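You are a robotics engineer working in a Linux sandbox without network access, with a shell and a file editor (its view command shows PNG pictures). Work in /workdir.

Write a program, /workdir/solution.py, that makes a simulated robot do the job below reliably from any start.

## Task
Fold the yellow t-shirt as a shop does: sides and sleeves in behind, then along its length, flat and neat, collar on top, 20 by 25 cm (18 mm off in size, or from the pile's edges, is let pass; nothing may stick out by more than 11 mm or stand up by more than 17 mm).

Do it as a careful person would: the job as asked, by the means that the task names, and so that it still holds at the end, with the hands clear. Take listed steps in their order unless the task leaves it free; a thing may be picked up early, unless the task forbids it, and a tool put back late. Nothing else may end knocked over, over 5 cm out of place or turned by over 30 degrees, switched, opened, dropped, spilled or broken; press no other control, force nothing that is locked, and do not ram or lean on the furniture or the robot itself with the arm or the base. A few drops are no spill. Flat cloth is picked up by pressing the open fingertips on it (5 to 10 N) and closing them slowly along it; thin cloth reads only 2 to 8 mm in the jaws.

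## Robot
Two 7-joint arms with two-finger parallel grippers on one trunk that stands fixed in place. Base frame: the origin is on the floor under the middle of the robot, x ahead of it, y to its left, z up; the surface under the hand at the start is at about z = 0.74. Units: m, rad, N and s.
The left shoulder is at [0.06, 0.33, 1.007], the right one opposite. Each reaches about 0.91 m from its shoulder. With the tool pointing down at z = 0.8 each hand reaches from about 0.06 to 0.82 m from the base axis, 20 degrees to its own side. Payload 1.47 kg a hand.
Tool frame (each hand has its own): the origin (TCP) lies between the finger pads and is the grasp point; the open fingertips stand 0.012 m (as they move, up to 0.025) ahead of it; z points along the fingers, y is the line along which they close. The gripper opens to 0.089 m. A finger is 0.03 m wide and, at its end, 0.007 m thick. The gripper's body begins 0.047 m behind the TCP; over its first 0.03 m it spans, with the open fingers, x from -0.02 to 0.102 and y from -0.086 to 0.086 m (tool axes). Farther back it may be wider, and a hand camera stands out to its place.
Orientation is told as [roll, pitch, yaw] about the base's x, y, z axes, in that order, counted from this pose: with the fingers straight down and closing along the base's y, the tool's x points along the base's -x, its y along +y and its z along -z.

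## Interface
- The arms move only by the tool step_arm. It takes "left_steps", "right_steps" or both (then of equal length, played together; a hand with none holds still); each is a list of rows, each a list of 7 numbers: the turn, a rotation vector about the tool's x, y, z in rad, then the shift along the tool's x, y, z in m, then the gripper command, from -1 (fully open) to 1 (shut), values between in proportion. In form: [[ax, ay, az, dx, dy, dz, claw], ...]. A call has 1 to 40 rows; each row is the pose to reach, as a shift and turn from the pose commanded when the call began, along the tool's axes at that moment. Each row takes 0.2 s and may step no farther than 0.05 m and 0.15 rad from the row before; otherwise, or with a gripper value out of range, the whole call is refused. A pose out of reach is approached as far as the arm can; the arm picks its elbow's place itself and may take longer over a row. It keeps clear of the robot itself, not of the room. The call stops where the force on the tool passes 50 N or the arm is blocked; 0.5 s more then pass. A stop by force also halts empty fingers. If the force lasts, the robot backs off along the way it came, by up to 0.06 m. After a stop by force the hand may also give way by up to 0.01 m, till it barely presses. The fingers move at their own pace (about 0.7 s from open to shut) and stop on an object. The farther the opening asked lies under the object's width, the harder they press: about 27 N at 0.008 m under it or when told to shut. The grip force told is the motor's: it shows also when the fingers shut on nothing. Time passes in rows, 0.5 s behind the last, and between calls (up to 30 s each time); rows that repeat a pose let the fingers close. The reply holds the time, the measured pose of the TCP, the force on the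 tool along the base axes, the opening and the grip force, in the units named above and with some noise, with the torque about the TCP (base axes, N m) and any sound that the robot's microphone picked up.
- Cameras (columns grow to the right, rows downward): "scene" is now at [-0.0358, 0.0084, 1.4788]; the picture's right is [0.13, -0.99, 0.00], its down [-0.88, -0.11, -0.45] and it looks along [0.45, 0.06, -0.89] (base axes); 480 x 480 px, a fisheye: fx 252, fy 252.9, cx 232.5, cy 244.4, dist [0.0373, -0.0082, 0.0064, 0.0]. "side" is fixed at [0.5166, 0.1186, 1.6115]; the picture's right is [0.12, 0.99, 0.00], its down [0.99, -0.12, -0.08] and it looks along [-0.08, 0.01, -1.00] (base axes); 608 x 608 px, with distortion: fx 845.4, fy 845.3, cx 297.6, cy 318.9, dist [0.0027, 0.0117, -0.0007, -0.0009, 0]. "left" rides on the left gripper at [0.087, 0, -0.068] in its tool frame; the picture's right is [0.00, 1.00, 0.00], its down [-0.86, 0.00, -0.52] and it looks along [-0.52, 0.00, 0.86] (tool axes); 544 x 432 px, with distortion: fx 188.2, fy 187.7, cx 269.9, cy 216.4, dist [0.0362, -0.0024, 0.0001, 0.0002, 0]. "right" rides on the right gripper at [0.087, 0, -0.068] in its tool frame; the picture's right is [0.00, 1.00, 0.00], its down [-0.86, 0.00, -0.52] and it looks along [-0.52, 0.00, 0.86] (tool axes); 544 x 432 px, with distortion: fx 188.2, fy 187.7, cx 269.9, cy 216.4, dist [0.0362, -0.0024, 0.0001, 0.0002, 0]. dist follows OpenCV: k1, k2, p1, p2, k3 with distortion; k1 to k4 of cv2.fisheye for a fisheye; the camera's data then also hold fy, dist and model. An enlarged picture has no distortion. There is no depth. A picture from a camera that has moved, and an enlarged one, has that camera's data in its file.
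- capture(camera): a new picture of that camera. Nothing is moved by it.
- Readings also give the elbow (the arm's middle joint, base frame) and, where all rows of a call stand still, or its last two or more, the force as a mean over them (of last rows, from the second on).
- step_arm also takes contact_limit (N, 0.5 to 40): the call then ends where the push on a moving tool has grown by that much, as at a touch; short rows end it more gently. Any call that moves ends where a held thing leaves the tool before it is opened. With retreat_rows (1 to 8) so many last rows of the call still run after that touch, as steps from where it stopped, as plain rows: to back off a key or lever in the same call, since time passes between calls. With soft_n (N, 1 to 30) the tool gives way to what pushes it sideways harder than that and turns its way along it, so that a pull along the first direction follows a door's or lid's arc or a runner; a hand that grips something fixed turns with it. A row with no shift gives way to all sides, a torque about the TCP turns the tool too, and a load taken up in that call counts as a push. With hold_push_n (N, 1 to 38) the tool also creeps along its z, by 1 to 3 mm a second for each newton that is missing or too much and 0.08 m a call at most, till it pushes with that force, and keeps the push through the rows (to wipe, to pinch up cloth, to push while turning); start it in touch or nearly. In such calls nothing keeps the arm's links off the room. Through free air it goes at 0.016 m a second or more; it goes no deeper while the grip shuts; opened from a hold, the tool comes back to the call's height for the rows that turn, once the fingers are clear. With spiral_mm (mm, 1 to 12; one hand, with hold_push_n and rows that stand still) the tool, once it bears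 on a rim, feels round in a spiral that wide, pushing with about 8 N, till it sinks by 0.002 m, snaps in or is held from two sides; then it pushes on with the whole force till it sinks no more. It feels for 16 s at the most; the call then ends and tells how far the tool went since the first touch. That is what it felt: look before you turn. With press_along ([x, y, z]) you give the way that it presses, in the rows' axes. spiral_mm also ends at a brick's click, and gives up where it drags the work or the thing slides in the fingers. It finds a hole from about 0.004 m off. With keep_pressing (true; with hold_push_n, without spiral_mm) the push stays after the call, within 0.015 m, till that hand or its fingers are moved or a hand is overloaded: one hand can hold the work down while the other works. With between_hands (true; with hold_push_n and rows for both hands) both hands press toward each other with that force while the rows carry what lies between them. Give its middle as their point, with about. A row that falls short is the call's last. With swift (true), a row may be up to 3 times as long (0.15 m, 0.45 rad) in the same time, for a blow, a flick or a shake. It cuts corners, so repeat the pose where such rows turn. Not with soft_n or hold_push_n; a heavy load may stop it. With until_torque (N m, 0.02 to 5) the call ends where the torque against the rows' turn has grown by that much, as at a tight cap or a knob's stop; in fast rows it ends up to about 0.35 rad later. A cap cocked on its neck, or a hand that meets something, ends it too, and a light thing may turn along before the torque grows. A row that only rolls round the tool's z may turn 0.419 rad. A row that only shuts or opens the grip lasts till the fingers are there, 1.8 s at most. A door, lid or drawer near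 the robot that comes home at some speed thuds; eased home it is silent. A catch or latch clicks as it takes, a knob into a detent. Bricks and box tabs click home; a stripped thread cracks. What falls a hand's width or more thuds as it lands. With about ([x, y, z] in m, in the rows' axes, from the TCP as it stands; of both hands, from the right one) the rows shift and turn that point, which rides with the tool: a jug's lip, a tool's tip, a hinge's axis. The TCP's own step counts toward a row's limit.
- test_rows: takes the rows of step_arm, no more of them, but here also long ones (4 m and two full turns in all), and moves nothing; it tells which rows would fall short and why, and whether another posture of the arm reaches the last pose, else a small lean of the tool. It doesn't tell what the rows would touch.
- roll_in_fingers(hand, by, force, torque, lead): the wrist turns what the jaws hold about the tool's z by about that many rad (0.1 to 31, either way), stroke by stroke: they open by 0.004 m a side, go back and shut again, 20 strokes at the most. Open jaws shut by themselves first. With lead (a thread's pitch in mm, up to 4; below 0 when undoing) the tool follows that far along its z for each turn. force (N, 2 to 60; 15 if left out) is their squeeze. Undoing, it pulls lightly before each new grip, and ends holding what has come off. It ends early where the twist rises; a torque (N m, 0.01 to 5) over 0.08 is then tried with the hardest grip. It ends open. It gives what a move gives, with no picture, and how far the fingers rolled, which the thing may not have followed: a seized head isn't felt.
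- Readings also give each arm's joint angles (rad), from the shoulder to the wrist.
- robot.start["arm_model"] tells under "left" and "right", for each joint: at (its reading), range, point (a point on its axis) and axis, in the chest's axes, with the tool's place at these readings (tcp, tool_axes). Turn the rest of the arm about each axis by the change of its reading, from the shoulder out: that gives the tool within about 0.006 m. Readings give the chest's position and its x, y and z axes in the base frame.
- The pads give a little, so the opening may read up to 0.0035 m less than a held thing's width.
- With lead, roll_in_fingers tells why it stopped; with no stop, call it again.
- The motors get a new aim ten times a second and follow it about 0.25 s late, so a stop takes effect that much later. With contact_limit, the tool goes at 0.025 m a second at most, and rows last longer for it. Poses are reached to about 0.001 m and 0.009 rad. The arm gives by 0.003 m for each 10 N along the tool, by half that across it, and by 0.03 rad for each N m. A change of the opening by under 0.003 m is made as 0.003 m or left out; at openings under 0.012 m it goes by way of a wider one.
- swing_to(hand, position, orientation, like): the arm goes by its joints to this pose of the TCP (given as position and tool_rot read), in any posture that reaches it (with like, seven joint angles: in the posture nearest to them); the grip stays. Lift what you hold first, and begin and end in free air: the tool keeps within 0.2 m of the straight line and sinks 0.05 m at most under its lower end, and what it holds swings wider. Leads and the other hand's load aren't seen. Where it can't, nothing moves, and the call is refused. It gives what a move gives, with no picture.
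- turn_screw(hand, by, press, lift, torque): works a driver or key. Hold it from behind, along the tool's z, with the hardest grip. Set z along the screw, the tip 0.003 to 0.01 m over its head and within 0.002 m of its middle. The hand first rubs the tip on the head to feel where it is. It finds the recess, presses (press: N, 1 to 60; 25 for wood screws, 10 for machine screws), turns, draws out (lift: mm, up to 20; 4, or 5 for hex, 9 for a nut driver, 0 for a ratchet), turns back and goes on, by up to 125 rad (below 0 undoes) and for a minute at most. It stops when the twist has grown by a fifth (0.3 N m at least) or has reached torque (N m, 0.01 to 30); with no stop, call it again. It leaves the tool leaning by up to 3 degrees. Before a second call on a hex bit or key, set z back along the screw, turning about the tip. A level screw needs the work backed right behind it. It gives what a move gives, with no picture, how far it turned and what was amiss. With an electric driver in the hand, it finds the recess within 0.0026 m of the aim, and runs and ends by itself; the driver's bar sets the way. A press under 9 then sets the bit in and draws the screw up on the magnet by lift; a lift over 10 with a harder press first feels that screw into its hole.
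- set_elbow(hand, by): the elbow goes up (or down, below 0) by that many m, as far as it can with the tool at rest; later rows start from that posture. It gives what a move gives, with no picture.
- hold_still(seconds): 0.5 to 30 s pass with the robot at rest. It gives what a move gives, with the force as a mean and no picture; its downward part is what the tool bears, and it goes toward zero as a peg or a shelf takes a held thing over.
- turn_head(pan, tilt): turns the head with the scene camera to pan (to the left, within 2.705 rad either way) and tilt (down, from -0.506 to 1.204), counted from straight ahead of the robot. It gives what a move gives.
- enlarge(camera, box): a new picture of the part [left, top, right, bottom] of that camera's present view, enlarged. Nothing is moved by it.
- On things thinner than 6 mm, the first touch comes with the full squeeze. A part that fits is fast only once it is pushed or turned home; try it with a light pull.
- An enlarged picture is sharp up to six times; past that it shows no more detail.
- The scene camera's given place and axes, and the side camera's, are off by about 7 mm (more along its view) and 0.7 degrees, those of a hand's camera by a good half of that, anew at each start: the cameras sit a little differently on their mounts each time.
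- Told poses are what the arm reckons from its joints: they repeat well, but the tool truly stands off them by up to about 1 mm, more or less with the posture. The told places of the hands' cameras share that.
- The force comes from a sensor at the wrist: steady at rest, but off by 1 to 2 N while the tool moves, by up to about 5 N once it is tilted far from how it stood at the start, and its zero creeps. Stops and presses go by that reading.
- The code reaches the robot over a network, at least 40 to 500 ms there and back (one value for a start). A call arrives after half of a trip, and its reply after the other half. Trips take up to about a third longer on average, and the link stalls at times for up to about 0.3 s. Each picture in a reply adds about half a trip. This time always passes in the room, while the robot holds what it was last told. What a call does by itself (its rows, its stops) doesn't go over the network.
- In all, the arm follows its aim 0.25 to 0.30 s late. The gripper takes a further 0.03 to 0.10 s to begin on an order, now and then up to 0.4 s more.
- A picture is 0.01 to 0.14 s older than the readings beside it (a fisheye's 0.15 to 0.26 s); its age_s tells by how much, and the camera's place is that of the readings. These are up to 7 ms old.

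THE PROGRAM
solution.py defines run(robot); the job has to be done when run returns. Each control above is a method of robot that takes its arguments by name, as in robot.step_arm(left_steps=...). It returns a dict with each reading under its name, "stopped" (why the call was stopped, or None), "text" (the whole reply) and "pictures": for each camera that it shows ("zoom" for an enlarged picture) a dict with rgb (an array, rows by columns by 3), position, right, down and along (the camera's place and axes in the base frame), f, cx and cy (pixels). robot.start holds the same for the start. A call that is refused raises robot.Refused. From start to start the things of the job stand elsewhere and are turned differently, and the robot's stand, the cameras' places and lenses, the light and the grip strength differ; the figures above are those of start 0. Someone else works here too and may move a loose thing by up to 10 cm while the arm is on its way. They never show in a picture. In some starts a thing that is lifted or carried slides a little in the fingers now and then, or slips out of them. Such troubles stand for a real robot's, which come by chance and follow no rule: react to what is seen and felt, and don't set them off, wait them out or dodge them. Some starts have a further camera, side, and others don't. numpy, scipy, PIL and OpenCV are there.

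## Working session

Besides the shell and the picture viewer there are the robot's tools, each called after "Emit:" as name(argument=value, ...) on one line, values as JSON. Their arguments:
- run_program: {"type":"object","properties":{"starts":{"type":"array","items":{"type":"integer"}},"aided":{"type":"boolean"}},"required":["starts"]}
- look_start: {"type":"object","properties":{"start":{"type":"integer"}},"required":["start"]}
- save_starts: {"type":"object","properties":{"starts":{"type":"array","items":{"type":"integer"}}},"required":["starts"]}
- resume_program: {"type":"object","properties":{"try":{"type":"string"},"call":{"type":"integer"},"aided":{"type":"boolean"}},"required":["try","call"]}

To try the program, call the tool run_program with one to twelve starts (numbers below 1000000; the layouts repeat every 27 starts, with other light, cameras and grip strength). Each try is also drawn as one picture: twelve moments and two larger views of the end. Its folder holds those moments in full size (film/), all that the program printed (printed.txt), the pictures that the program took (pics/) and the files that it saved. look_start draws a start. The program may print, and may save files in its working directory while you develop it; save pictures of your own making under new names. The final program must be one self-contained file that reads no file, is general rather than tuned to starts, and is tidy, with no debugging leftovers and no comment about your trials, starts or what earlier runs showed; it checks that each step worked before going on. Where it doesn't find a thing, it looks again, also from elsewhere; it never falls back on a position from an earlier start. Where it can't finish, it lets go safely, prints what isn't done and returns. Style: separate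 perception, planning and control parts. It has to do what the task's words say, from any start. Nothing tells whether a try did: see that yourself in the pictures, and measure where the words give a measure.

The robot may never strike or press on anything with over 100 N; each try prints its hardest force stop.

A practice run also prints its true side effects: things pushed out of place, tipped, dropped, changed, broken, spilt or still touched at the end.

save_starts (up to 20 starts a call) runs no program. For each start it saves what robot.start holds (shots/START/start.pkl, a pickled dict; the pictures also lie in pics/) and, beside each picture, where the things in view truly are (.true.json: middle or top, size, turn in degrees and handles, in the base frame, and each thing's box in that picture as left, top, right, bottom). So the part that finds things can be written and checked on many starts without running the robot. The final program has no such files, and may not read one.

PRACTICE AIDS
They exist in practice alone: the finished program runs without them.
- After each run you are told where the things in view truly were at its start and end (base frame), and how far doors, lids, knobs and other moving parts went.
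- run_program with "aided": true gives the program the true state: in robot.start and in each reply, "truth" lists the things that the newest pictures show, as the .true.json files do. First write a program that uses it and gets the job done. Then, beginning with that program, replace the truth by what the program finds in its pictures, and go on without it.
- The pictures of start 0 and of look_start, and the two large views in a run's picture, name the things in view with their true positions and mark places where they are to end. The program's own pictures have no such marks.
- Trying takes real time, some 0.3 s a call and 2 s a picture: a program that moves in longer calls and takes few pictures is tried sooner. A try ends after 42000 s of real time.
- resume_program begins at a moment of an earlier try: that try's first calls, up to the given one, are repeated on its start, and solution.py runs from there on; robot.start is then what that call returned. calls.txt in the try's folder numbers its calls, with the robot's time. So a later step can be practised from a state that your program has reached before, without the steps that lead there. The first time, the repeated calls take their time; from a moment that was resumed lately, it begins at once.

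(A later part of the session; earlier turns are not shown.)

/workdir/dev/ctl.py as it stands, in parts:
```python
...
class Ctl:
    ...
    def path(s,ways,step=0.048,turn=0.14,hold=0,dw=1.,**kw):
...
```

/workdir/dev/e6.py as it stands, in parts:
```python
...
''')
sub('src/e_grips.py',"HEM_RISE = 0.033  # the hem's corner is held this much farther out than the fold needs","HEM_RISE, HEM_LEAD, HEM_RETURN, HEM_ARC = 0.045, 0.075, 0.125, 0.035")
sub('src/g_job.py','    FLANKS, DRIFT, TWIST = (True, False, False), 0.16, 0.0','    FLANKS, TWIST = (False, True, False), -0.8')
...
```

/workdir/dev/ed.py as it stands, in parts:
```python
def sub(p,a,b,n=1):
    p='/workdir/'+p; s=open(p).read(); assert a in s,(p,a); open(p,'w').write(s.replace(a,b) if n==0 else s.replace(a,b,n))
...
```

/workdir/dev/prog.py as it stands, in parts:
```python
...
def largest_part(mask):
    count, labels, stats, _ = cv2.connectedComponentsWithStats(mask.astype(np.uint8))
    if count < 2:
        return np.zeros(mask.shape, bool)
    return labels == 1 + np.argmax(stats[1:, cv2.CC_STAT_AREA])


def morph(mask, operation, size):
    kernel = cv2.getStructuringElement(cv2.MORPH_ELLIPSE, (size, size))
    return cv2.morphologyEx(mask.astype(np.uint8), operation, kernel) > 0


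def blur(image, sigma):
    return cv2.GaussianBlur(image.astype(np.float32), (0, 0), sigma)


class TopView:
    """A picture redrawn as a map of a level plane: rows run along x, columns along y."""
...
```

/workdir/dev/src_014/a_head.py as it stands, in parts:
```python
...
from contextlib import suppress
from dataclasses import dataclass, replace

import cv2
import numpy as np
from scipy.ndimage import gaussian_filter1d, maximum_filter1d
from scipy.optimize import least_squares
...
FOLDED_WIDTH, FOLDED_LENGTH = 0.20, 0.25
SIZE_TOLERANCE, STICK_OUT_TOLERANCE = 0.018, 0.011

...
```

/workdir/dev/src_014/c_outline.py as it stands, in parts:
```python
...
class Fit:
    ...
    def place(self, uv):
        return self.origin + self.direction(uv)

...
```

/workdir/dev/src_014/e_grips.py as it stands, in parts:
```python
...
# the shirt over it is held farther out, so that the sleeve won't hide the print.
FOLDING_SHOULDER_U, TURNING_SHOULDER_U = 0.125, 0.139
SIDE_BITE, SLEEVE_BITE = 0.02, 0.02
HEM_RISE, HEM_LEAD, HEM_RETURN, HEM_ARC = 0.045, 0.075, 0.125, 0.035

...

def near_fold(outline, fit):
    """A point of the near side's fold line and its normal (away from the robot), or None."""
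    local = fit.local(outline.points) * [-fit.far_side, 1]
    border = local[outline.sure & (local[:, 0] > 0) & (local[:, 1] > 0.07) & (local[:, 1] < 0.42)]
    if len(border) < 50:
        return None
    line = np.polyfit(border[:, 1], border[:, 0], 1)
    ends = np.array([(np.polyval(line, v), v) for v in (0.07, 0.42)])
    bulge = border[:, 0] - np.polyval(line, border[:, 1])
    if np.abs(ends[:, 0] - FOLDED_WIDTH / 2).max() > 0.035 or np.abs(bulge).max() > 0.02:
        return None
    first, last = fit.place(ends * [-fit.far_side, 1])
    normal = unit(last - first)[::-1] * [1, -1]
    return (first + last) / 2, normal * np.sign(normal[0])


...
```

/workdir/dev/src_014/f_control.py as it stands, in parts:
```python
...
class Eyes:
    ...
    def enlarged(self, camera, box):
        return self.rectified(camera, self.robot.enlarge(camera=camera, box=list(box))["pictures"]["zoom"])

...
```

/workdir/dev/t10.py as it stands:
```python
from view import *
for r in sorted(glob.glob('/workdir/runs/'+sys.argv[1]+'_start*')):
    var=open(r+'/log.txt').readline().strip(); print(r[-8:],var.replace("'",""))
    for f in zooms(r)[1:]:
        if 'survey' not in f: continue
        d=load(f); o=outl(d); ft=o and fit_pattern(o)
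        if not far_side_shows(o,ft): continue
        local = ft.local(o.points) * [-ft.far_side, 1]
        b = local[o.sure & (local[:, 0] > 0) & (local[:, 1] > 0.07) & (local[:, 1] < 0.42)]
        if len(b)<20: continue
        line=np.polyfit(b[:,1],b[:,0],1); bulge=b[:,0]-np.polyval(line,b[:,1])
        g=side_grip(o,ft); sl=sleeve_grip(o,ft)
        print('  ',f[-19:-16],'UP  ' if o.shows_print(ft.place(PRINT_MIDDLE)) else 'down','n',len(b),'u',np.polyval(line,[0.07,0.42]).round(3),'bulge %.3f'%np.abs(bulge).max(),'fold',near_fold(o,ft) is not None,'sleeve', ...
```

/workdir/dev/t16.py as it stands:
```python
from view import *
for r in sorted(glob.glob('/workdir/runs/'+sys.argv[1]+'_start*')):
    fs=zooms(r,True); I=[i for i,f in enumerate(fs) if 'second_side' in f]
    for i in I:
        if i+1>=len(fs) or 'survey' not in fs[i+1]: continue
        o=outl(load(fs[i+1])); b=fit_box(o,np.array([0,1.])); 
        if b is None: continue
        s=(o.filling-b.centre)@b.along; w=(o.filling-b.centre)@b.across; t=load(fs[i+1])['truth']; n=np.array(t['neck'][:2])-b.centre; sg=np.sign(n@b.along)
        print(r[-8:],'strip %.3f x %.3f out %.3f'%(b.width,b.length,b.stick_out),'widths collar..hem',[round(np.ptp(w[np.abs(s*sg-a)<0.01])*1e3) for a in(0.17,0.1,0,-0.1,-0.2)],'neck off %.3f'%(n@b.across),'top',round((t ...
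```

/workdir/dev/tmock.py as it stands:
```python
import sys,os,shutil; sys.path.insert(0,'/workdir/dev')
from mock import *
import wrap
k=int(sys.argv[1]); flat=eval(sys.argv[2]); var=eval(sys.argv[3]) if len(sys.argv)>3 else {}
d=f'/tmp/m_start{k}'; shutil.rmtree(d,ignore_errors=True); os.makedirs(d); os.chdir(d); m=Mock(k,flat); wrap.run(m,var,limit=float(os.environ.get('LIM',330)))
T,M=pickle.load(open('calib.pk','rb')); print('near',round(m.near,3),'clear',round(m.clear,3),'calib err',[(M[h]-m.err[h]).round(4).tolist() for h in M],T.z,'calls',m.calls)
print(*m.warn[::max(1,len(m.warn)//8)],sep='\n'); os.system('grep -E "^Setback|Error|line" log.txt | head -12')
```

```bash
cd /workdir; cat src/f_control.py; cat solution.py; cat dev/wrap.py; cat dev/t21.py; cat dev/ed.py
```

```text
# ======================================================================================
# Control
# ======================================================================================

class Arms:
    """Plays routes of poses through step_arm and keeps track of what was commanded."""
    READY_JOINTS = (-0.2, -0.3, 0.0, 2.0, 0.0, 1.4, 0.0)
    REPORTED_AXES = np.diag([-1.0, 1.0, -1.0])
    STIFFNESS = 1500.0

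    def __init__(self, robot):
        self.robot = robot
        self.reading = robot.start
        self.pose = {hand: self.measured_pose(hand, 0.0, FULL_OPENING) for hand in HANDS}

    def force(self, hand):
        return np.array(self.reading[hand + "_force"], float)

    def holds_cloth(self, hand):
        return self.pose[hand][OPENING] == 0 and self.reading[hand + "_grip_width"] > 0.0007

    def measured_pose(self, hand, near_yaw, opening):
        axes = Rotation.from_euler("xyz", self.reading[hand + "_tool_rot"]).as_matrix() @ self.REPORTED_AXES
        fingers = axes[:, 2]
        lean = unit(fingers[:2]) * np.arccos(np.clip(-fingers[2], -1, 1))
        upright = Rotation.from_rotvec([-lean[1], lean[0], 0.0]).apply(axes[:, 0])
        tips = self.reading[hand + "_position"] + fingers * tips_ahead(opening)
        return make_pose(tips, tips[2], near_yaw + wrap(angle_of(upright) - near_yaw), lean, opening)

    def swing(self, hand, pose):
        """To the pose, in a posture that leaves every joint room to move; False if that is refused."""
        turn = Rotation.from_matrix(tool_axes(pose) @ self.REPORTED_AXES).as_euler("xyz")
        try:
            self.reading = self.robot.swing_to(hand=hand, position=tcp_of(pose).tolist(),
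                                               orientation=turn.tolist(), like=list(self.READY_JOINTS))
        except self.robot.Refused:
            return False
        self.pose[hand] = self.measured_pose(hand, pose[YAW], self.pose[hand][OPENING])
        return True

    def unwind(self, hand, most):
        """Takes up the ready posture again if the arm has wound away from it."""
        drift = np.abs(np.subtract(self.reading[hand + "_joint angles"], self.READY_JOINTS))
        if np.any(drift > most):
            self.swing(hand, self.pose[hand])

    def rows(self, hand, poses):
        origin, axes = tcp_of(self.pose[hand]), tool_axes(self.pose[hand])
        return [[*Rotation.from_matrix(axes.T @ tool_axes(pose)).as_rotvec().tolist(),
                 *((tcp_of(pose) - origin) @ axes).tolist(),
                 float(np.clip(1 - 2 * pose[OPENING] / FULL_OPENING, -1, 1))] for pose in poses]

    def subdivide(self, routes, step, finger_step):
        """Row by row poses that take the hands through their waypoints together."""
        poses = {hand: [self.pose[hand]] for hand in routes}
        for leg in range(max(map(len, routes.values()))):
            ends = {hand: (poses[hand][-1], reachable(hand, route[min(leg, len(route) - 1)], 0.0))
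                    for hand, route in routes.items()}
            need = max(max(distance(a[:3], b[:3]) / step, distance(tcp_of(a), tcp_of(b)) / 0.046,
                           distance(a[3:6], b[3:6]) / 0.135, abs(a[OPENING] - b[OPENING]) / finger_step)
                       for a, b in ends.values())
            for hand, (a, b) in ends.items():
                poses[hand] += list(np.linspace(a, b, max(1, int(np.ceil(need - 1e-6))) + 1)[1:])
        return {hand: rows[1:] for hand, rows in poses.items()}

    def move(self, routes, step=0.046, finger_step=1.0, contact_limit=None):
        """Returns whether the move ended at a touch; any other stop is a Setback."""
        poses = self.subdivide(routes, step, finger_step)
        options = {} if contact_limit is None else {"contact_limit": contact_limit}
        for first in range(0, len(next(iter(poses.values()))), 40):
            batch = {hand: rows[first:first + 40] for hand, rows in poses.items()}
            self.reading = self.robot.step_arm(
                **{hand + "_steps": self.rows(hand, rows) for hand, rows in batch.items()}, **options)
            stopped = self.reading["stopped"]
            for hand, rows in batch.items():
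                aim = rows[-1]
                actual = self.measured_pose(hand, aim[YAW], aim[OPENING])
                if distance(actual[:3], aim[:3]) > 0.02 or distance(actual[3:6], aim[3:6]) > 0.1:
                    stopped = stopped or "an arm fell short of its pose"
                self.pose[hand] = aim
            if stopped:
                for hand in batch:
                    self.pose[hand] = self.measured_pose(hand, *self.pose[hand][[YAW, OPENING]])
                if contact_limit is None:
                    raise Setback(str(stopped))
                return True
        return False

    def feel_table(self, hand, xy):
        """The height at which the fingertips meet the table, or None."""
        over = make_pose(xy, NOMINAL_TABLE_Z + 0.03, opening=PINCH_OPENING)
        self.move({hand: [shifted(over, up=0.06), over]})
        touched = self.move({hand: [shifted(over, up=-0.06)]}, step=0.003, contact_limit=4.0)
        height = self.pose[hand][2]
        self.move({hand: [shifted(over, up=0.06), park_pose(hand)]})
        return height if touched else None

    def pinch(self, pinches, lines):
        """Presses the open fingertips down and shuts them toward the inner finger."""
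        free = {hand: self.force(hand)[2] for hand in pinches}
        self.move({hand: [shifted(pose, up=0.012), shifted(pose, up=0.004), shifted(pose, up=-0.002)]
                   for hand, pose in pinches.items()})
        routes = {}
        for hand in pinches:
            push = self.force(hand)[2] - free[hand]
            ease = np.clip((push - np.clip(push, 5.0, 10.0)) / self.STIFFNESS, -0.003, 0.01)
            pressed = shifted(self.pose[hand], up=ease)
            shut = shifted(pressed, -lines[hand] * PINCH_OPENING / 2, 0.001, opening=0.0)
            routes[hand] = [pressed, shut, shut]
        self.move(routes, finger_step=0.012)

    def check_holds(self, hands):
        for hand in hands:
            if not self.holds_cloth(hand):
                raise Setback(f"the {hand} hand holds no cloth")

    def release(self, wipes, lift=0.10):
        """Opens the hands, slides each by its wipe to smooth the held bit down, and lifts."""
        routes = {}
        for hand, wipe in wipes.items():
            opened = shifted(self.pose[hand], 0.6 * wipe, 0.002, PINCH_OPENING - 0.005)
            wiped = shifted(opened, 0.4 * wipe, 0.003)
            routes[hand] = [opened, wiped, reachable(hand, shifted(wiped, up=lift))]
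        self.move(routes, finger_step=0.014)

    def park(self, hands=HANDS):
        routes = {hand: [park_pose(hand)] for hand in hands
                  if distance(self.pose[hand], park_pose(hand)) > 0.02}
        if routes:
            self.move(routes)
        for hand in hands:
            self.unwind(hand, 1.3)


class Eyes:
    """Takes pictures and turns them into outlines."""

    def __init__(self, robot):
        self.robot = robot
        self.mounts = {}
        self.gains = {}

    def rectified(self, camera, picture):
        """The picture without its camera's colour cast and mounting error."""
        if self.gains.get(camera) is None:
            self.gains[camera] = colour_gains(picture)
        if self.gains[camera] is not None:
            picture = dict(picture, rgb=cv2.transform(picture["rgb"], np.diag(self.gains[camera])))
        return corrected(picture, self.mounts.get(camera, np.zeros(6)))

    def picture(self, camera):
        return self.rectified(camera, self.robot.capture(camera=camera)["pictures"][camera])

    def enlarged(self, camera, box):
        return self.rectified(camera, self.robot.enlarge(camera=camera, box=list(box))["pictures"]["zoom"])

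    def from_head(self, table):
        centre = ((table.near + table.far) / 2, 0.0)
        return find_outline(self.picture("scene"), table.z + 0.01, centre, (0.5, 0.9), cell=0.003)

    def from_above(self, hand, centre, z):
        return find_outline(self.enlarged(hand, (95, 10, 445, 288)), z, centre, 0.42)

    def close_up(self, hand, centre, z):
        return find_outline(self.picture(hand), z, centre, 0.11, cell=0.001)
import sys,os
sys.path.insert(0,'/workdir/dev')
import wrap
def run(robot):
    k=[63,64,65,67,68,69,70,71,72,73,74,93].index(int(os.getcwd().split('start')[-1]))
    v=dict(HEM_RISE=(0.045,0.065,0.03)[k%3],HEM_LEAD=(0.075,0.095,0.055)[k%3],TAUT_EASE=(0.008,0.003)[k//3%2],SIDE_BITE=(0.02,0.026)[k%2],LENGTH_ARC=(0.08,0.11)[k//2%2],LANDING_LEAN=(0.35,0.55)[k//6%2])
    wrap.run(robot,v,limit=250)
"""development wrapper: logs every call, picture and step of prog.Folder to files; prints little."""
import sys,os,time,pickle,traceback,contextlib,functools,numpy as np,cv2
import prog as P
class Done(BaseException): pass
class Proxy:
    def __init__(s,robot,limit,wall):
        s.robot=robot; s.start=robot.start; s.Refused=robot.Refused; s.n=0; s.r=robot.start; s.limit=limit; s.t0=time.time(); s.wall=wall; s.tag='start'; s.f=open('log.txt','w',buffering=1); s.trace=[]
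    def truth(s): return (s.r.get('truth') or [None])[0]
    def log(s,*a): print(*a,file=s.f)
    def __getattr__(s,name):
        def call(**k):
            if s.r['t']>s.limit or time.time()-s.t0>s.wall: raise Done()
            r=getattr(s.robot,name)(**k); s.n+=1; s.r=dict(s.r,**{a:b for a,b in r.items() if a!='pictures'})
            for cam,p in (r.get('pictures') or {}).items():
                q=dict(p); q['jpg']=cv2.imencode('.jpg',q.pop('rgb'),[cv2.IMWRITE_JPEG_QUALITY,95])[1]
                pickle.dump(dict(pic=q,cam=k.get('camera'),truth=s.truth(),r=s.r),open(f'{s.n:03d}_{s.tag}_{cam}.pkl','wb'))
            if name not in('capture','enlarge'):
                f=lambda v,n=3:np.round(np.array(v,float),n).tolist()
                s.log(f"  [{s.n}] {name} t{r['t']} w{time.time()-s.t0:.0f}",*[f"|{h[0]} {f(r[h+'_position'])} F{f(r[h+'_force'],1)} o{r[h+'_grip_width']:.4f} q{f(r[h+'_joint angles'],1)}" for h in P.HANDS if h+'_steps' in k or k.get('hand')==h],r['stopped'] or '')
                extra=[l for l in r['text'].split('\n') if l and not l.startswith(('t:','left_','right_','chest','head','left joints','right joints'))]
                if extra: s.log('     TEXT',extra)
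            return r
        return call
STEPS='prepare survey take trail_out hang_and_lay open_out lay_by_side lay_by_shoulders fold_second_side fold_length let_go touch_up'.split()
def stereo(px,job,c,tag):
    h='left' if c[1]>0 else 'right'; px.tag=tag+'_film'
    for dy in (0.05,-0.05):
        job.arms.move({h:[P.view_pose(h,c+[0,dy*P.SIDE[h]],job.table.z+0.33)]}); px.enlarge(camera=h,box=[130,30,410,270])
    return h
def inspect(px,job,press):
    c=np.array(px.truth()['centre'][:2]); A=job.arms; z=job.table.z; h=stereo(px,job,c,'stereo'); s=P.SIDE[h]; px.log('top before',px.truth()['top_z'])
    low=P.make_pose(c+[0,0.21*s],z+0.11,np.pi/2*s,(0,-0.55*s),P.FULL_OPENING)
    A.move({h:[P.shifted(low,up=0.1),low]}); px.tag='low_film'; px.enlarge(camera=h,box=[130,60,410,280])
    if press and job.along is not None:
        for off in (0.045,-0.045):
            p=P.make_pose(c-0.095*job.along+[off,0],z+0.075,np.pi/2*s,opening=0.05); A.move({h:[P.shifted(p,up=0.03),p]})
            A.move({h:[P.shifted(p,up=-0.07)]},step=0.005,contact_limit=10.); A.move({h:[p]})
        stereo(px,job,c,'pressed'); px.log('top after',px.truth()['top_z'])
def run(robot,variant={},limit=330,wall=3.2*3600,truth_face=False,film=True):
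    px=Proxy(robot,limit,wall); story=[]
    class F(P.Folder): pass
    for k,v in variant.items(): setattr(F,k,v) if hasattr(F,k) else setattr(P,k,v)
    def logged(name):
        f=getattr(P.Folder,name)
        def g(self,*a,**k):
            old=px.tag; px.tag=name; t=px.truth(); px.log(name,'t',px.r['t'],*([t['own_corners'],t['neck'],'top',t['top_z'],'open',t['lies_open']] if t else []))
            if name=='take': px.log('   grips',{h:g and (g.point.round(3).tolist(),g.outward.round(2).tolist()) for h,g in a[0].items()})
            if name not in('survey','take','trail_out','hang_and_lay'): story.append(('first' if a[2] else 'flip') if name=='lay_by_side' else name.replace('fold_','').replace('lay_by_','')); story[-1]+=f"@{px.r['t']:.0f}"*('@' not in story[-1])
            try: return f(self,*a,**k)
            finally:
                px.tag=old
                if name=='prepare': px.log('table',self.table,{h:m.round(4).tolist() for h,m in self.eyes.mounts.items()}); pickle.dump((self.table,self.eyes.mounts),open('calib.pk','wb'))
        return g
    for n in STEPS:
        if hasattr(P.Folder,n): setattr(F,n,logged(n))
    def carry(self,*a,**k):
        P.Folder.carry(self,*a,**k)
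        if film and k.get('step',1)>0.01 and len(next(iter(a[0].values())))>2: old=px.tag; px.tag+='_film'; px.enlarge(camera='scene',box=[115,60,365,310]); px.tag=old
    F.carry=carry
    px.log(variant); F(px) if 0 else None
    with contextlib.redirect_stdout(px.f):
        job=F(px)
        try: job.run()
        except Done: story.append('LIMIT')
        except Exception: traceback.print_exc(file=px.f); story.append('CRASH '+traceback.format_exc()[-200:])
    try:
        px.limit=px.wall=1e9; px.tag='end_film'; t=px.truth(); p=px.capture(camera='scene')['pictures']['scene']
        u,v=P.project(p,t['centre']); px.enlarge(camera='scene',box=[int(u-55),int(v-55),int(u+55),int(v+55)])
    except Exception: pass
    if 'LIMIT' not in story and px.truth():
        try: inspect(px,job,variant.get('PRESS'))
        except Exception: traceback.print_exc(file=px.f)
    px.log('END',px.r['t'],px.truth()); px.log(*story)
    print(*story[1:],'end',px.r['t'],*[l.strip() for l in open('log.txt') if l.startswith(('folded','Not done'))])
from view import *
import time
from scipy.ndimage import median_filter
def height_map(pictures,z0,centre,cell=0.0015,sig=4):
    levels=np.arange(-0.003,0.066,0.0015); S=[]
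    for h in levels:
        grains=[]
        for p in pictures:
            light=np.log(TopView(p,z0+h,centre,0.17,cell).rgb.sum(2)+10.); grain=blur(light,0.5)-blur(light,2.0); grains.append(grain/np.sqrt(blur(grain**2,2)+1e-5))
        S.append(np.mean([blur(a*b,sig)/np.sqrt(blur(a*a,sig)*blur(b*b,sig)) for a,b in zip(grains,grains[1:]+grains[:1])],0))
    S=np.array(S); return median_filter(levels[S.argmax(0)],5),S.max(0)
if __name__=='__main__':
  T=[]
  for r in sum([sorted(glob.glob('/workdir/runs/'+x.replace('_','_start'))) for x in sys.argv[1:]],[]):
    fs=sorted(glob.glob(r+'/*stereo_film_zoom.pkl'))
    if len(fs)<2: continue
    D=[load(f) for f in fs]; t=D[0]['truth']; t0=time.time(); H,S=height_map([d['pic'] for d in D],0.74,t['centre']); v=TopView(D[0]['pic'],0.76,t['centre'],0.17,0.0015)
    m=largest_part(morph(v.yellow,cv2.MORPH_CLOSE,9)); inner=morph(m,cv2.MORPH_ERODE,7); out=[]
    for c in (0.3,0.5,0.6):
        ok=inner&(S>c); out.append((round(ok.sum()/inner.sum(),2),*np.round(np.percentile(H[ok],[50,99,99.8,100])*1e3).astype(int).tolist()))
    print(r[-11:],'top',round((t['top_z']-0.74)*1e3),*out,'%.1fs'%(time.time()-t0))
    T.append((cv2.applyColorMap(np.clip(H*5000,0,255).astype(np.uint8),cv2.COLORMAP_TURBO)*(inner&(S>0.5))[...,None])[::-1,::-1])
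  grid(T,8)
def sub(p,a,b,n=1):
    p='/workdir/'+p; s=open(p).read(); assert a in s,(p,a); open(p,'w').write(s.replace(a,b) if n==0 else s.replace(a,b,n))
def between(p,a,b,new):
    p='/workdir/'+p; s=open(p).read(); i=s.index(a); j=s.index(b,i) if b else len(s); open(p,'w').write(s[:i]+new+s[j:])
```

```bash
cd /workdir/runs; for r in 014_start*; do echo $r $(grep -h '^folded' $r/log.txt) $(grep -h '^END' $r/log.txt | cut -c1-520); done; cat ../dev/hm.py | head -50; cat ../dev/mm.sh
```

```text
014_start63 folded to 0.202 by 0.257 m, stick-out 0.005 END 208.3 {'name': 'yellow t-shirt', 'centre': [0.494, 0.066, 0.754], 'corners': [[0.585, 0.194, 0.754], [0.4, 0.174, 0.764], [0.389, -0.037, 0.765], [0.589, -0.048, 0.755]], 'top_z': 0.789, 'own_corners': [[0.466, 0.155, 0.747], [0.536, 0.147, 0.75], [0.471, 0.093, 0.745], [0.527, 0.107, 0.76]], 'lies_open': 0.27, 'neck': [0.481, 0.184, 0.742]}
014_start64 folded to 0.201 by 0.255 m, stick-out 0.003 END 189.0 {'name': 'yellow t-shirt', 'centre': [0.464, -0.09, 0.754], 'corners': [[0.56, 0.02, 0.759], [0.363, 0.008, 0.755], [0.388, -0.201, 0.751], [0.559, -0.216, 0.75]], 'top_z': 0.781, 'own_corners': [[0.518, -0.191, 0.742], [0.444, -0.183, 0.749], [0.479, -0.088, 0.755], [0.401, -0.105, 0.758]], 'lies_open': 0.26, 'neck': [0.482, -0.208, 0.742]}
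014_start65 folded to 0.208 by 0.252 m, stick-out 0.012 END 245.8 {'name': 'yellow t-shirt', 'centre': [0.52, 0.064, 0.754], 'corners': [[0.614, 0.192, 0.754], [0.424, 0.176, 0.761], [0.426, -0.049, 0.761], [0.617, -0.044, 0.769]], 'top_z': 0.787, 'own_corners': [[0.492, 0.152, 0.753], [0.558, 0.143, 0.748], [0.496, 0.094, 0.749], [0.512, 0.069, 0.75]], 'lies_open': 0.28, 'neck': [0.508, 0.187, 0.742]}
014_start67 folded to 0.199 by 0.263 m, stick-out 0.005 END 211.3 {'name': 'yellow t-shirt', 'centre': [0.503, 0.077, 0.753], 'corners': [[0.411, 0.206, 0.752], [0.403, -0.034, 0.749], [0.606, -0.037, 0.75], [0.603, 0.207, 0.748]], 'top_z': 0.775, 'own_corners': [[0.484, 0.154, 0.748], [0.566, 0.161, 0.75], [0.464, 0.084, 0.749], [0.514, 0.099, 0.757]], 'lies_open': 0.29, 'neck': [0.515, 0.217, 0.742]}
014_start68 END 250.6 {'name': 'yellow t-shirt', 'centre': [0.474, 0.08, 0.754], 'corners': [[0.547, 0.225, 0.752], [0.375, 0.188, 0.76], [0.389, -0.043, 0.759], [0.587, -0.014, 0.751]], 'top_z': 0.779, 'own_corners': [[0.451, 0.159, 0.746], [0.505, 0.169, 0.746], [0.458, 0.075, 0.748], [0.481, 0.097, 0.763]], 'lies_open': 0.28, 'neck': [0.466, 0.216, 0.742]}
014_start69 folded to 0.195 by 0.267 m, stick-out 0.007 END 262.8 {'name': 'yellow t-shirt', 'centre': [0.523, 0.075, 0.754], 'corners': [[0.438, 0.207, 0.75], [0.415, -0.026, 0.764], [0.611, -0.04, 0.767], [0.627, 0.198, 0.748]], 'top_z': 0.781, 'own_corners': [[0.507, 0.152, 0.747], [0.58, 0.154, 0.747], [0.485, 0.077, 0.748], [0.535, 0.105, 0.756]], 'lies_open': 0.28, 'neck': [0.539, 0.208, 0.742]}
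014_start70 folded to 0.213 by 0.258 m, stick-out 0.007 END 250.8 {'name': 'yellow t-shirt', 'centre': [0.5, 0.072, 0.754], 'corners': [[0.414, 0.199, 0.752], [0.381, -0.027, 0.757], [0.596, -0.044, 0.749], [0.593, 0.199, 0.755]], 'top_z': 0.78, 'own_corners': [[0.47, 0.144, 0.747], [0.565, 0.155, 0.748], [0.472, 0.07, 0.745], [0.531, 0.102, 0.759]], 'lies_open': 0.29, 'neck': [0.521, 0.199, 0.742]}
014_start71 folded to 0.213 by 0.256 m, stick-out 0.013 END 211.8 {'name': 'yellow t-shirt', 'centre': [0.492, 0.086, 0.754], 'corners': [[0.563, 0.223, 0.767], [0.402, 0.205, 0.766], [0.397, -0.034, 0.754], [0.599, -0.017, 0.753]], 'top_z': 0.779, 'own_corners': [[0.469, 0.157, 0.746], [0.548, 0.174, 0.749], [0.471, 0.08, 0.75], [0.525, 0.117, 0.759]], 'lies_open': 0.27, 'neck': [0.483, 0.211, 0.742]}
014_start72 folded to 0.206 by 0.252 m, stick-out 0.008 END 238.3 {'name': 'yellow t-shirt', 'centre': [0.517, 0.075, 0.754], 'corners': [[0.431, 0.202, 0.758], [0.402, -0.021, 0.752], [0.606, -0.034, 0.753], [0.609, 0.201, 0.76]], 'top_z': 0.785, 'own_corners': [[0.493, 0.153, 0.746], [0.58, 0.164, 0.75], [0.488, 0.08, 0.745], [0.546, 0.104, 0.759]], 'lies_open': 0.27, 'neck': [0.521, 0.196, 0.742]}
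014_start73 folded to 0.201 by 0.251 m, stick-out 0.006 END 215.4 {'name': 'yellow t-shirt', 'centre': [0.509, 0.077, 0.753], 'corners': [[0.599, 0.197, 0.754], [0.417, 0.204, 0.76], [0.411, -0.031, 0.757], [0.613, -0.03, 0.75]], 'top_z': 0.777, 'own_corners': [[0.488, 0.161, 0.747], [0.584, 0.161, 0.748], [0.504, 0.089, 0.746], [0.545, 0.091, 0.765]], 'lies_open': 0.28, 'neck': [0.487, 0.203, 0.749]}
014_start74 folded to 0.205 by 0.261 m, stick-out 0.003 END 227.0 {'name': 'yellow t-shirt', 'centre': [0.483, 0.08, 0.753], 'corners': [[0.573, 0.217, 0.75], [0.387, 0.202, 0.753], [0.389, -0.04, 0.749], [0.593, -0.029, 0.749]], 'top_z': 0.784, 'own_corners': [[0.451, 0.154, 0.747], [0.53, 0.162, 0.747], [0.456, 0.099, 0.748], [0.473, 0.098, 0.758]], 'lies_open': 0.29, 'neck': [0.475, 0.213, 0.742]}
014_start93 folded to 0.202 by 0.266 m, stick-out 0.004 END 216.2 {'name': 'yellow t-shirt', 'centre': [0.578, 0.07, 0.753], 'corners': [[0.498, 0.208, 0.762], [0.471, -0.034, 0.75], [0.663, -0.044, 0.757], [0.674, 0.195, 0.749]], 'top_z': 0.787, 'own_corners': [[0.571, 0.145, 0.747], [0.65, 0.146, 0.751], [0.572, 0.042, 0.745], [0.601, 0.089, 0.759]], 'lies_open': 0.29, 'neck': [0.595, 0.213, 0.742]}
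from view import *
from scipy.ndimage import median_filter
def heights(pa,pb,c,half=0.16,cell=0.001):
    zs=np.arange(0.736,0.80,0.001); S=[]; G=[]
    for z in zs:
        g=[]
        for p in(pa,pb):
            v=TopView(p,z,c,half,cell); a=np.log(v.rgb.astype(np.float32).sum(2)+10); g.append(cv2.GaussianBlur(a,(0,0),0.7)-cv2.GaussianBlur(a,(0,0),4))
        B=lambda x:cv2.GaussianBlur(x,(0,0),4)
        S.append(B(g[0]*g[1])/np.sqrt(B(g[0]**2)*B(g[1]**2)+1e-9)); G.append((v.rgb,v.yellow))
    S=np.array(S); k=median_filter(S.argmax(0),7); I,J=np.indices(k.shape)
    return zs[k]-0.74,np.array([g[0] for g in G])[k,I,J],np.array([g[1] for g in G])[k,I,J],S.max(0)
def pile(run):
    fs=sorted(glob.glob(run+'/*stereo_film_zoom.pkl'))
    if len(fs)<2: return None
    a,b=load(fs[0]),load(fs[1]); t=a['truth']; return heights(a['pic'],b['pic'],t['centre'])+(t,)
if __name__=='__main__':
    T=[]; sz=int(sys.argv[1])
    for r in sum([sorted(glob.glob('/workdir/runs/'+x.replace('_','_start'))) for x in sys.argv[3:]],[]):
        p=pile(r)
        if p is None: continue
        H,rgb,Y,S,t=p; m=morph(largest_part(morph(Y,cv2.MORPH_OPEN,3)),cv2.MORPH_ERODE,9); h=H[m]*1000
        c=np.array(t['corners'])[:,:2]; e=distance(c,np.roll(c,1,0))
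        (cx,cy),(w,l),an=cv2.minAreaRect(np.argwhere(largest_part(morph(Y,cv2.MORPH_OPEN,5))).astype(np.float32))
        print(r.split('/')[-1],'pct 5/50/95/99.5',np.percentile(h,[5,50,95,99.5]).round(),'top',round((t['top_z']-0.74)*1000),'rect',sorted([round(w),round(l)]),'truth edges',e.round(3))
        col=cv2.applyColorMap(np.clip(H*1000*5,0,255).astype(np.uint8),cv2.COLORMAP_TURBO)*Y[...,None]
        for im in(rgb[...,::-1],col):
            im=cv2.resize(np.ascontiguousarray(im[::-1,::-1]),(sz,sz)); cv2.putText(im,r.split('/')[-1],(3,14),0,0.45,(0,255,0),1); T.append(im)
    grid(T,int(sys.argv[2]))
#!/bin/bash
# run the mock on the given starts, two at a time
printf '%s\n' "$@" | xargs -P2 -I{} sh -c 'python /workdir/dev/tmock.py {} None "${VAR:-dict()}" | grep -v "^$" | cut -c1-170 | grep -v "^near" | head -${N:-4} | sed "s/^/{}: /"'
```

```bash
cd /workdir/dev; python t10.py 014 2>&1 | tail -20; python t10.py 013 2>&1 | tail -20; python t16.py 014 | tail -14
```

```text
_start71 {HEM_RISE: 0.065, HEM_LEAD: 0.095, TAUT_EASE: 0.008, SIDE_BITE: 0.026, LENGTH_ARC: 0.11, LANDING_LEAN: 0.55}
   056 down n 123 u [ 0.289 -0.041] bulge 0.090 fold False sleeve True hem True ang 0.89 match 0.68 xmin 0.396
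   074 UP   n 90 u [0.103 0.108] bulge 0.002 fold True sleeve True hem True ang 0.02 match 0.64 xmin 0.388
   092 down n 67 u [0.1   0.099] bulge 0.004 fold True sleeve True hem True ang 0.02 match 0.62 xmin 0.388
_start72 {HEM_RISE: 0.03, HEM_LEAD: 0.055, TAUT_EASE: 0.008, SIDE_BITE: 0.02, LENGTH_ARC: 0.08, LANDING_LEAN: 0.55}
   056 down n 121 u [ 0.286 -0.061] bulge 0.090 fold False sleeve True hem True ang 0.84 match 0.66 xmin 0.316
   074 UP   n 91 u [0.116 0.103] bulge 0.002 fold True sleeve True hem True ang -0.07 match 0.64 xmin 0.378
   092 down n 91 u [0.094 0.104] bulge 0.004 fold True sleeve True hem True ang -0.10 match 0.61 xmin 0.386
_start73 {HEM_RISE: 0.045, HEM_LEAD: 0.075, TAUT_EASE: 0.003, SIDE_BITE: 0.026, LENGTH_ARC: 0.08, LANDING_LEAN: 0.55}
   056 down n 119 u [ 0.292 -0.059] bulge 0.092 fold False sleeve True hem True ang 0.90 match 0.67 xmin 0.398
   074 UP   n 90 u [0.119 0.101] bulge 0.005 fold True sleeve True hem True ang 0.04 match 0.63 xmin 0.408
   092 down n 90 u [0.067 0.089] bulge 0.004 fold True sleeve True hem True ang -0.09 match 0.61 xmin 0.386
_start74 {HEM_RISE: 0.065, HEM_LEAD: 0.095, TAUT_EASE: 0.003, SIDE_BITE: 0.02, LENGTH_ARC: 0.11, LANDING_LEAN: 0.55}
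   056 down n 105 u [ 0.277 -0.064] bulge 0.079 fold False sleeve True hem True ang 0.83 match 0.68 xmin 0.336
   074 UP   n 88 u [0.114 0.115] bulge 0.002 fold True sleeve True hem True ang 0.01 match 0.64 xmin 0.376
   092 down n 91 u [0.091 0.101] bulge 0.005 fold True sleeve True hem True ang 0.02 match 0.63 xmin 0.384
_start93 {HEM_RISE: 0.03, HEM_LEAD: 0.055, TAUT_EASE: 0.003, SIDE_BITE: 0.026, LENGTH_ARC: 0.11, LANDING_LEAN: 0.55}
   056 down n 85 u [ 0.245 -0.135] bulge 0.004 fold False sleeve True hem True ang 0.84 match 0.47 xmin 0.462
   074 UP   n 90 u [0.124 0.082] bulge 0.004 fold True sleeve True hem True ang 0.05 match 0.59 xmin 0.444
   092 down n 89 u [0.102 0.09 ] bulge 0.006 fold True sleeve True hem True ang -0.03 match 0.62 xmin 0.454
   091 down n 91 u [0.099 0.139] bulge 0.006 fold False sleeve True hem True ang -0.20 match 0.65 xmin 0.378
   108 UP   n 89 u [0.097 0.119] bulge 0.004 fold True sleeve True hem True ang -0.14 match 0.63 xmin 0.380
   125 down n 91 u [0.104 0.137] bulge 0.008 fold False sleeve True hem True ang -0.20 match 0.64 xmin 0.382
   142 UP   n 90 u [0.114 0.14 ] bulge 0.002 fold False sleeve True hem True ang -0.15 match 0.62 xmin 0.376
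_start60 {HEM_RISE: 0.03, LENGTH_ARC: 0.06, LANDING_LEAN: 0.55, SIDE_BITE: 0.014, SLEEVE_BITE: 0.014}
   056 down n 130 u [0.274 0.033] bulge 0.074 fold False sleeve True hem True ang 0.73 match 0.73 xmin 0.282
   073 UP   n 91 u [0.121 0.161] bulge 0.005 fold False sleeve True hem True ang -0.19 match 0.71 xmin 0.376
   090 down n 91 u [0.091 0.138] bulge 0.006 fold False sleeve True hem True ang -0.23 match 0.63 xmin 0.374
   107 UP   n 90 u [0.116 0.143] bulge 0.002 fold False sleeve True hem True ang -0.15 match 0.66 xmin 0.376
   124 down n 91 u [0.091 0.137] bulge 0.007 fold False sleeve True hem True ang -0.24 match 0.61 xmin 0.372
   141 UP   n 90 u [0.115 0.149] bulge 0.006 fold False sleeve True hem True ang -0.13 match 0.62 xmin 0.376
   158 down n 91 u [0.098 0.142] bulge 0.005 fold False sleeve True hem True ang -0.22 match 0.60 xmin 0.372
_start61 {HEM_RISE: 0.03, LENGTH_ARC: 0.09, LANDING_LEAN: 0.55, TWIST: -0.8, DRIFT: 0.0, FLANKS: (False, False, True), SIDE_BITE: 0.014, SLEEVE_BITE: 0.014}
   056 down n 124 u [ 0.275 -0.027] bulge 0.088 fold False sleeve True hem True ang 0.81 match 0.70 xmin 0.388
   073 UP   n 90 u [0.115 0.159] bulge 0.003 fold False sleeve True hem True ang -0.18 match 0.69 xmin 0.402
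   090 down n 90 u [0.104 0.14 ] bulge 0.004 fold False sleeve True hem True ang -0.18 match 0.65 xmin 0.402
   107 UP   n 90 u [0.112 0.137] bulge 0.002 fold False sleeve True hem True ang -0.14 match 0.65 xmin 0.396
   124 down n 91 u [0.11  0.138] bulge 0.009 fold False sleeve True hem True ang -0.16 match 0.63 xmin 0.402
   141 UP   n 90 u [0.104 0.143] bulge 0.003 fold False sleeve True hem True ang -0.18 match 0.59 xmin 0.396
   159 down n 91 u [0.102 0.142] bulge 0.005 fold False sleeve True hem True ang -0.19 match 0.59 xmin 0.404
_start63 strip 0.194 x 0.473 out 0.007 widths collar..hem [187, 199, 202, 197, 191] neck off -0.018 top 46
_start64 strip 0.190 x 0.470 out 0.003 widths collar..hem [182, 188, 190, 192, 182] neck off 0.019 top 42
_start65 strip 0.199 x 0.480 out 0.011 widths collar..hem [201, 198, 202, 201, 201] neck off -0.019 top 35
_start67 strip 0.192 x 0.481 out 0.005 widths collar..hem [186, 188, 196, 196, 190] neck off 0.009 top 36
_start68 strip 0.194 x 0.484 out 0.006 widths collar..hem [190, 195, 203, 197, 188] neck off 0.003 top 33
_start69 strip 0.193 x 0.488 out 0.004 widths collar..hem [191, 195, 197, 196, 193] neck off 0.005 top 35
_start70 strip 0.209 x 0.476 out 0.008 widths collar..hem [203, 215, 217, 209, 199] neck off 0.017 top 46
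_start71 strip 0.200 x 0.481 out 0.004 widths collar..hem [194, 200, 204, 200, 196] neck off 0.003 top 40
_start72 strip 0.199 x 0.480 out 0.011 widths collar..hem [193, 208, 207, 205, 193] neck off -0.000 top 40
_start73 strip 0.195 x 0.478 out 0.004 widths collar..hem [194, 188, 198, 199, 195] neck off -0.026 top 37
_start74 strip 0.199 x 0.483 out 0.006 widths collar..hem [200, 192, 200, 200, 198] neck off -0.006 top 32
_start93 strip 0.193 x 0.486 out 0.005 widths collar..hem [190, 195, 197, 194, 195] neck off 0.006 top 36
```

```bash
cd /workdir; cp -r src dev/src_014b 2>/dev/null; cat > /tmp/e1.py <<'EOF'
import sys; sys.path.insert(0,'/workdir/dev')
from ed import *
sub('src/a_head.py','import gaussian_filter1d, maximum_filter1d','import gaussian_filter1d, maximum_filter1d, median_filter')
sub('src/a_head.py','SIZE_TOLERANCE, STICK_OUT_TOLERANCE = 0.018, 0.011','SIZE_TOLERANCE, STICK_OUT_TOLERANCE, STAND_UP_TOLERANCE = 0.018, 0.011, 0.017')
open('/workdir/src/c_outline.py','a').write('''

def pile_heights(pictures, table_z, box, cell=0.0015):
    """Heights of a pile's top over the table, wherever the cloth's grain agrees in all views."""
    def grain(picture, z):
        light = np.log(TopView(picture, z, box.centre, 0.17, cell).rgb.sum(2) + 10.0)
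        fine = blur(light, 0.5) - blur(light, 2.0)
        return fine / np.sqrt(blur(fine ** 2, 2.0) + 1e-5)

    def agreement(grains):
        return np.min([blur(a * b, 4) / np.sqrt(blur(a * a, 4) * blur(b * b, 4) + 1e-12)
                       for a, b in combinations(grains, 2)], axis=0)

    levels = np.arange(-0.003, 0.075, cell)
    scores = np.array([agreement([grain(picture, table_z + level) for picture in pictures]) for level in levels])
    heights = median_filter(levels[scores.argmax(0)], 5)
    cloth = TopView(pictures[0], table_z + 0.02, box.centre, 0.17, cell).yellow
    inner = morph(largest_part(morph(cloth, cv2.MORPH_CLOSE, 9)), cv2.MORPH_ERODE, 7)
    return heights[morph(inner & (scores.max(0) > 0.4), cv2.MORPH_OPEN, 3)]
''')
sub('src/a_head.py','from dataclasses import dataclass, replace\n','from dataclasses import dataclass, replace\nfrom itertools import combinations\n')
sub('src/f_control.py','''    def close_up(self''','''    def grain_picture(self, hand):
        return self.enlarged(hand, (130, 30, 410, 270))

    def close_up(self''')
sub('src/e_grips.py','FOLDING_SHOULDER_U, TURNING_SHOULDER_U = 0.125, 0.139','FOLDING_SHOULDER_U, TURNING_SHOULDER_U = 0.131, 0.139')
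sub('src/e_grips.py','SIDE_BITE, SLEEVE_BITE = 0.02, 0.02','SIDE_BITE, SLEEVE_BITE = 0.026, 0.02')
sub('src/e_grips.py','HEM_RISE, HEM_LEAD, HEM_RETURN, HEM_ARC = 0.045, 0.075, 0.125, 0.035','HEM_RISE, HEM_LEAD, HEM_RETURN, HEM_ARC = 0.049, 0.079, 0.115, 0.035')
sub('src/e_grips.py','''    if np.abs(ends[:, 0] - FOLDED_WIDTH / 2).max() > 0.035 or np.abs(bulge).max() > 0.02:
        return None''','''    if np.abs(ends[:, 0] - FOLDED_WIDTH / 2 - 0.005).max() > slack or np.abs(bulge).max() > 0.02:
        return None''')
sub('src/e_grips.py','''def near_fold(outline, fit):
    """A point of the near side's fold line and its normal (away from the robot), or None."""''','''def near_fold(outline, fit, slack):
    """A point of the near side's fold and its normal (away from the robot); None if it is off its place."""''')
EOF
python /tmp/e1.py; grep -n "PRINT_MIDDLE" src/*
```

```text
src/c_outline.py:87:PRINT_MIDDLE = (0.0, 0.16)
src/g_job.py:215:        face_up = outline.shows_print(fit.place(PRINT_MIDDLE))
```

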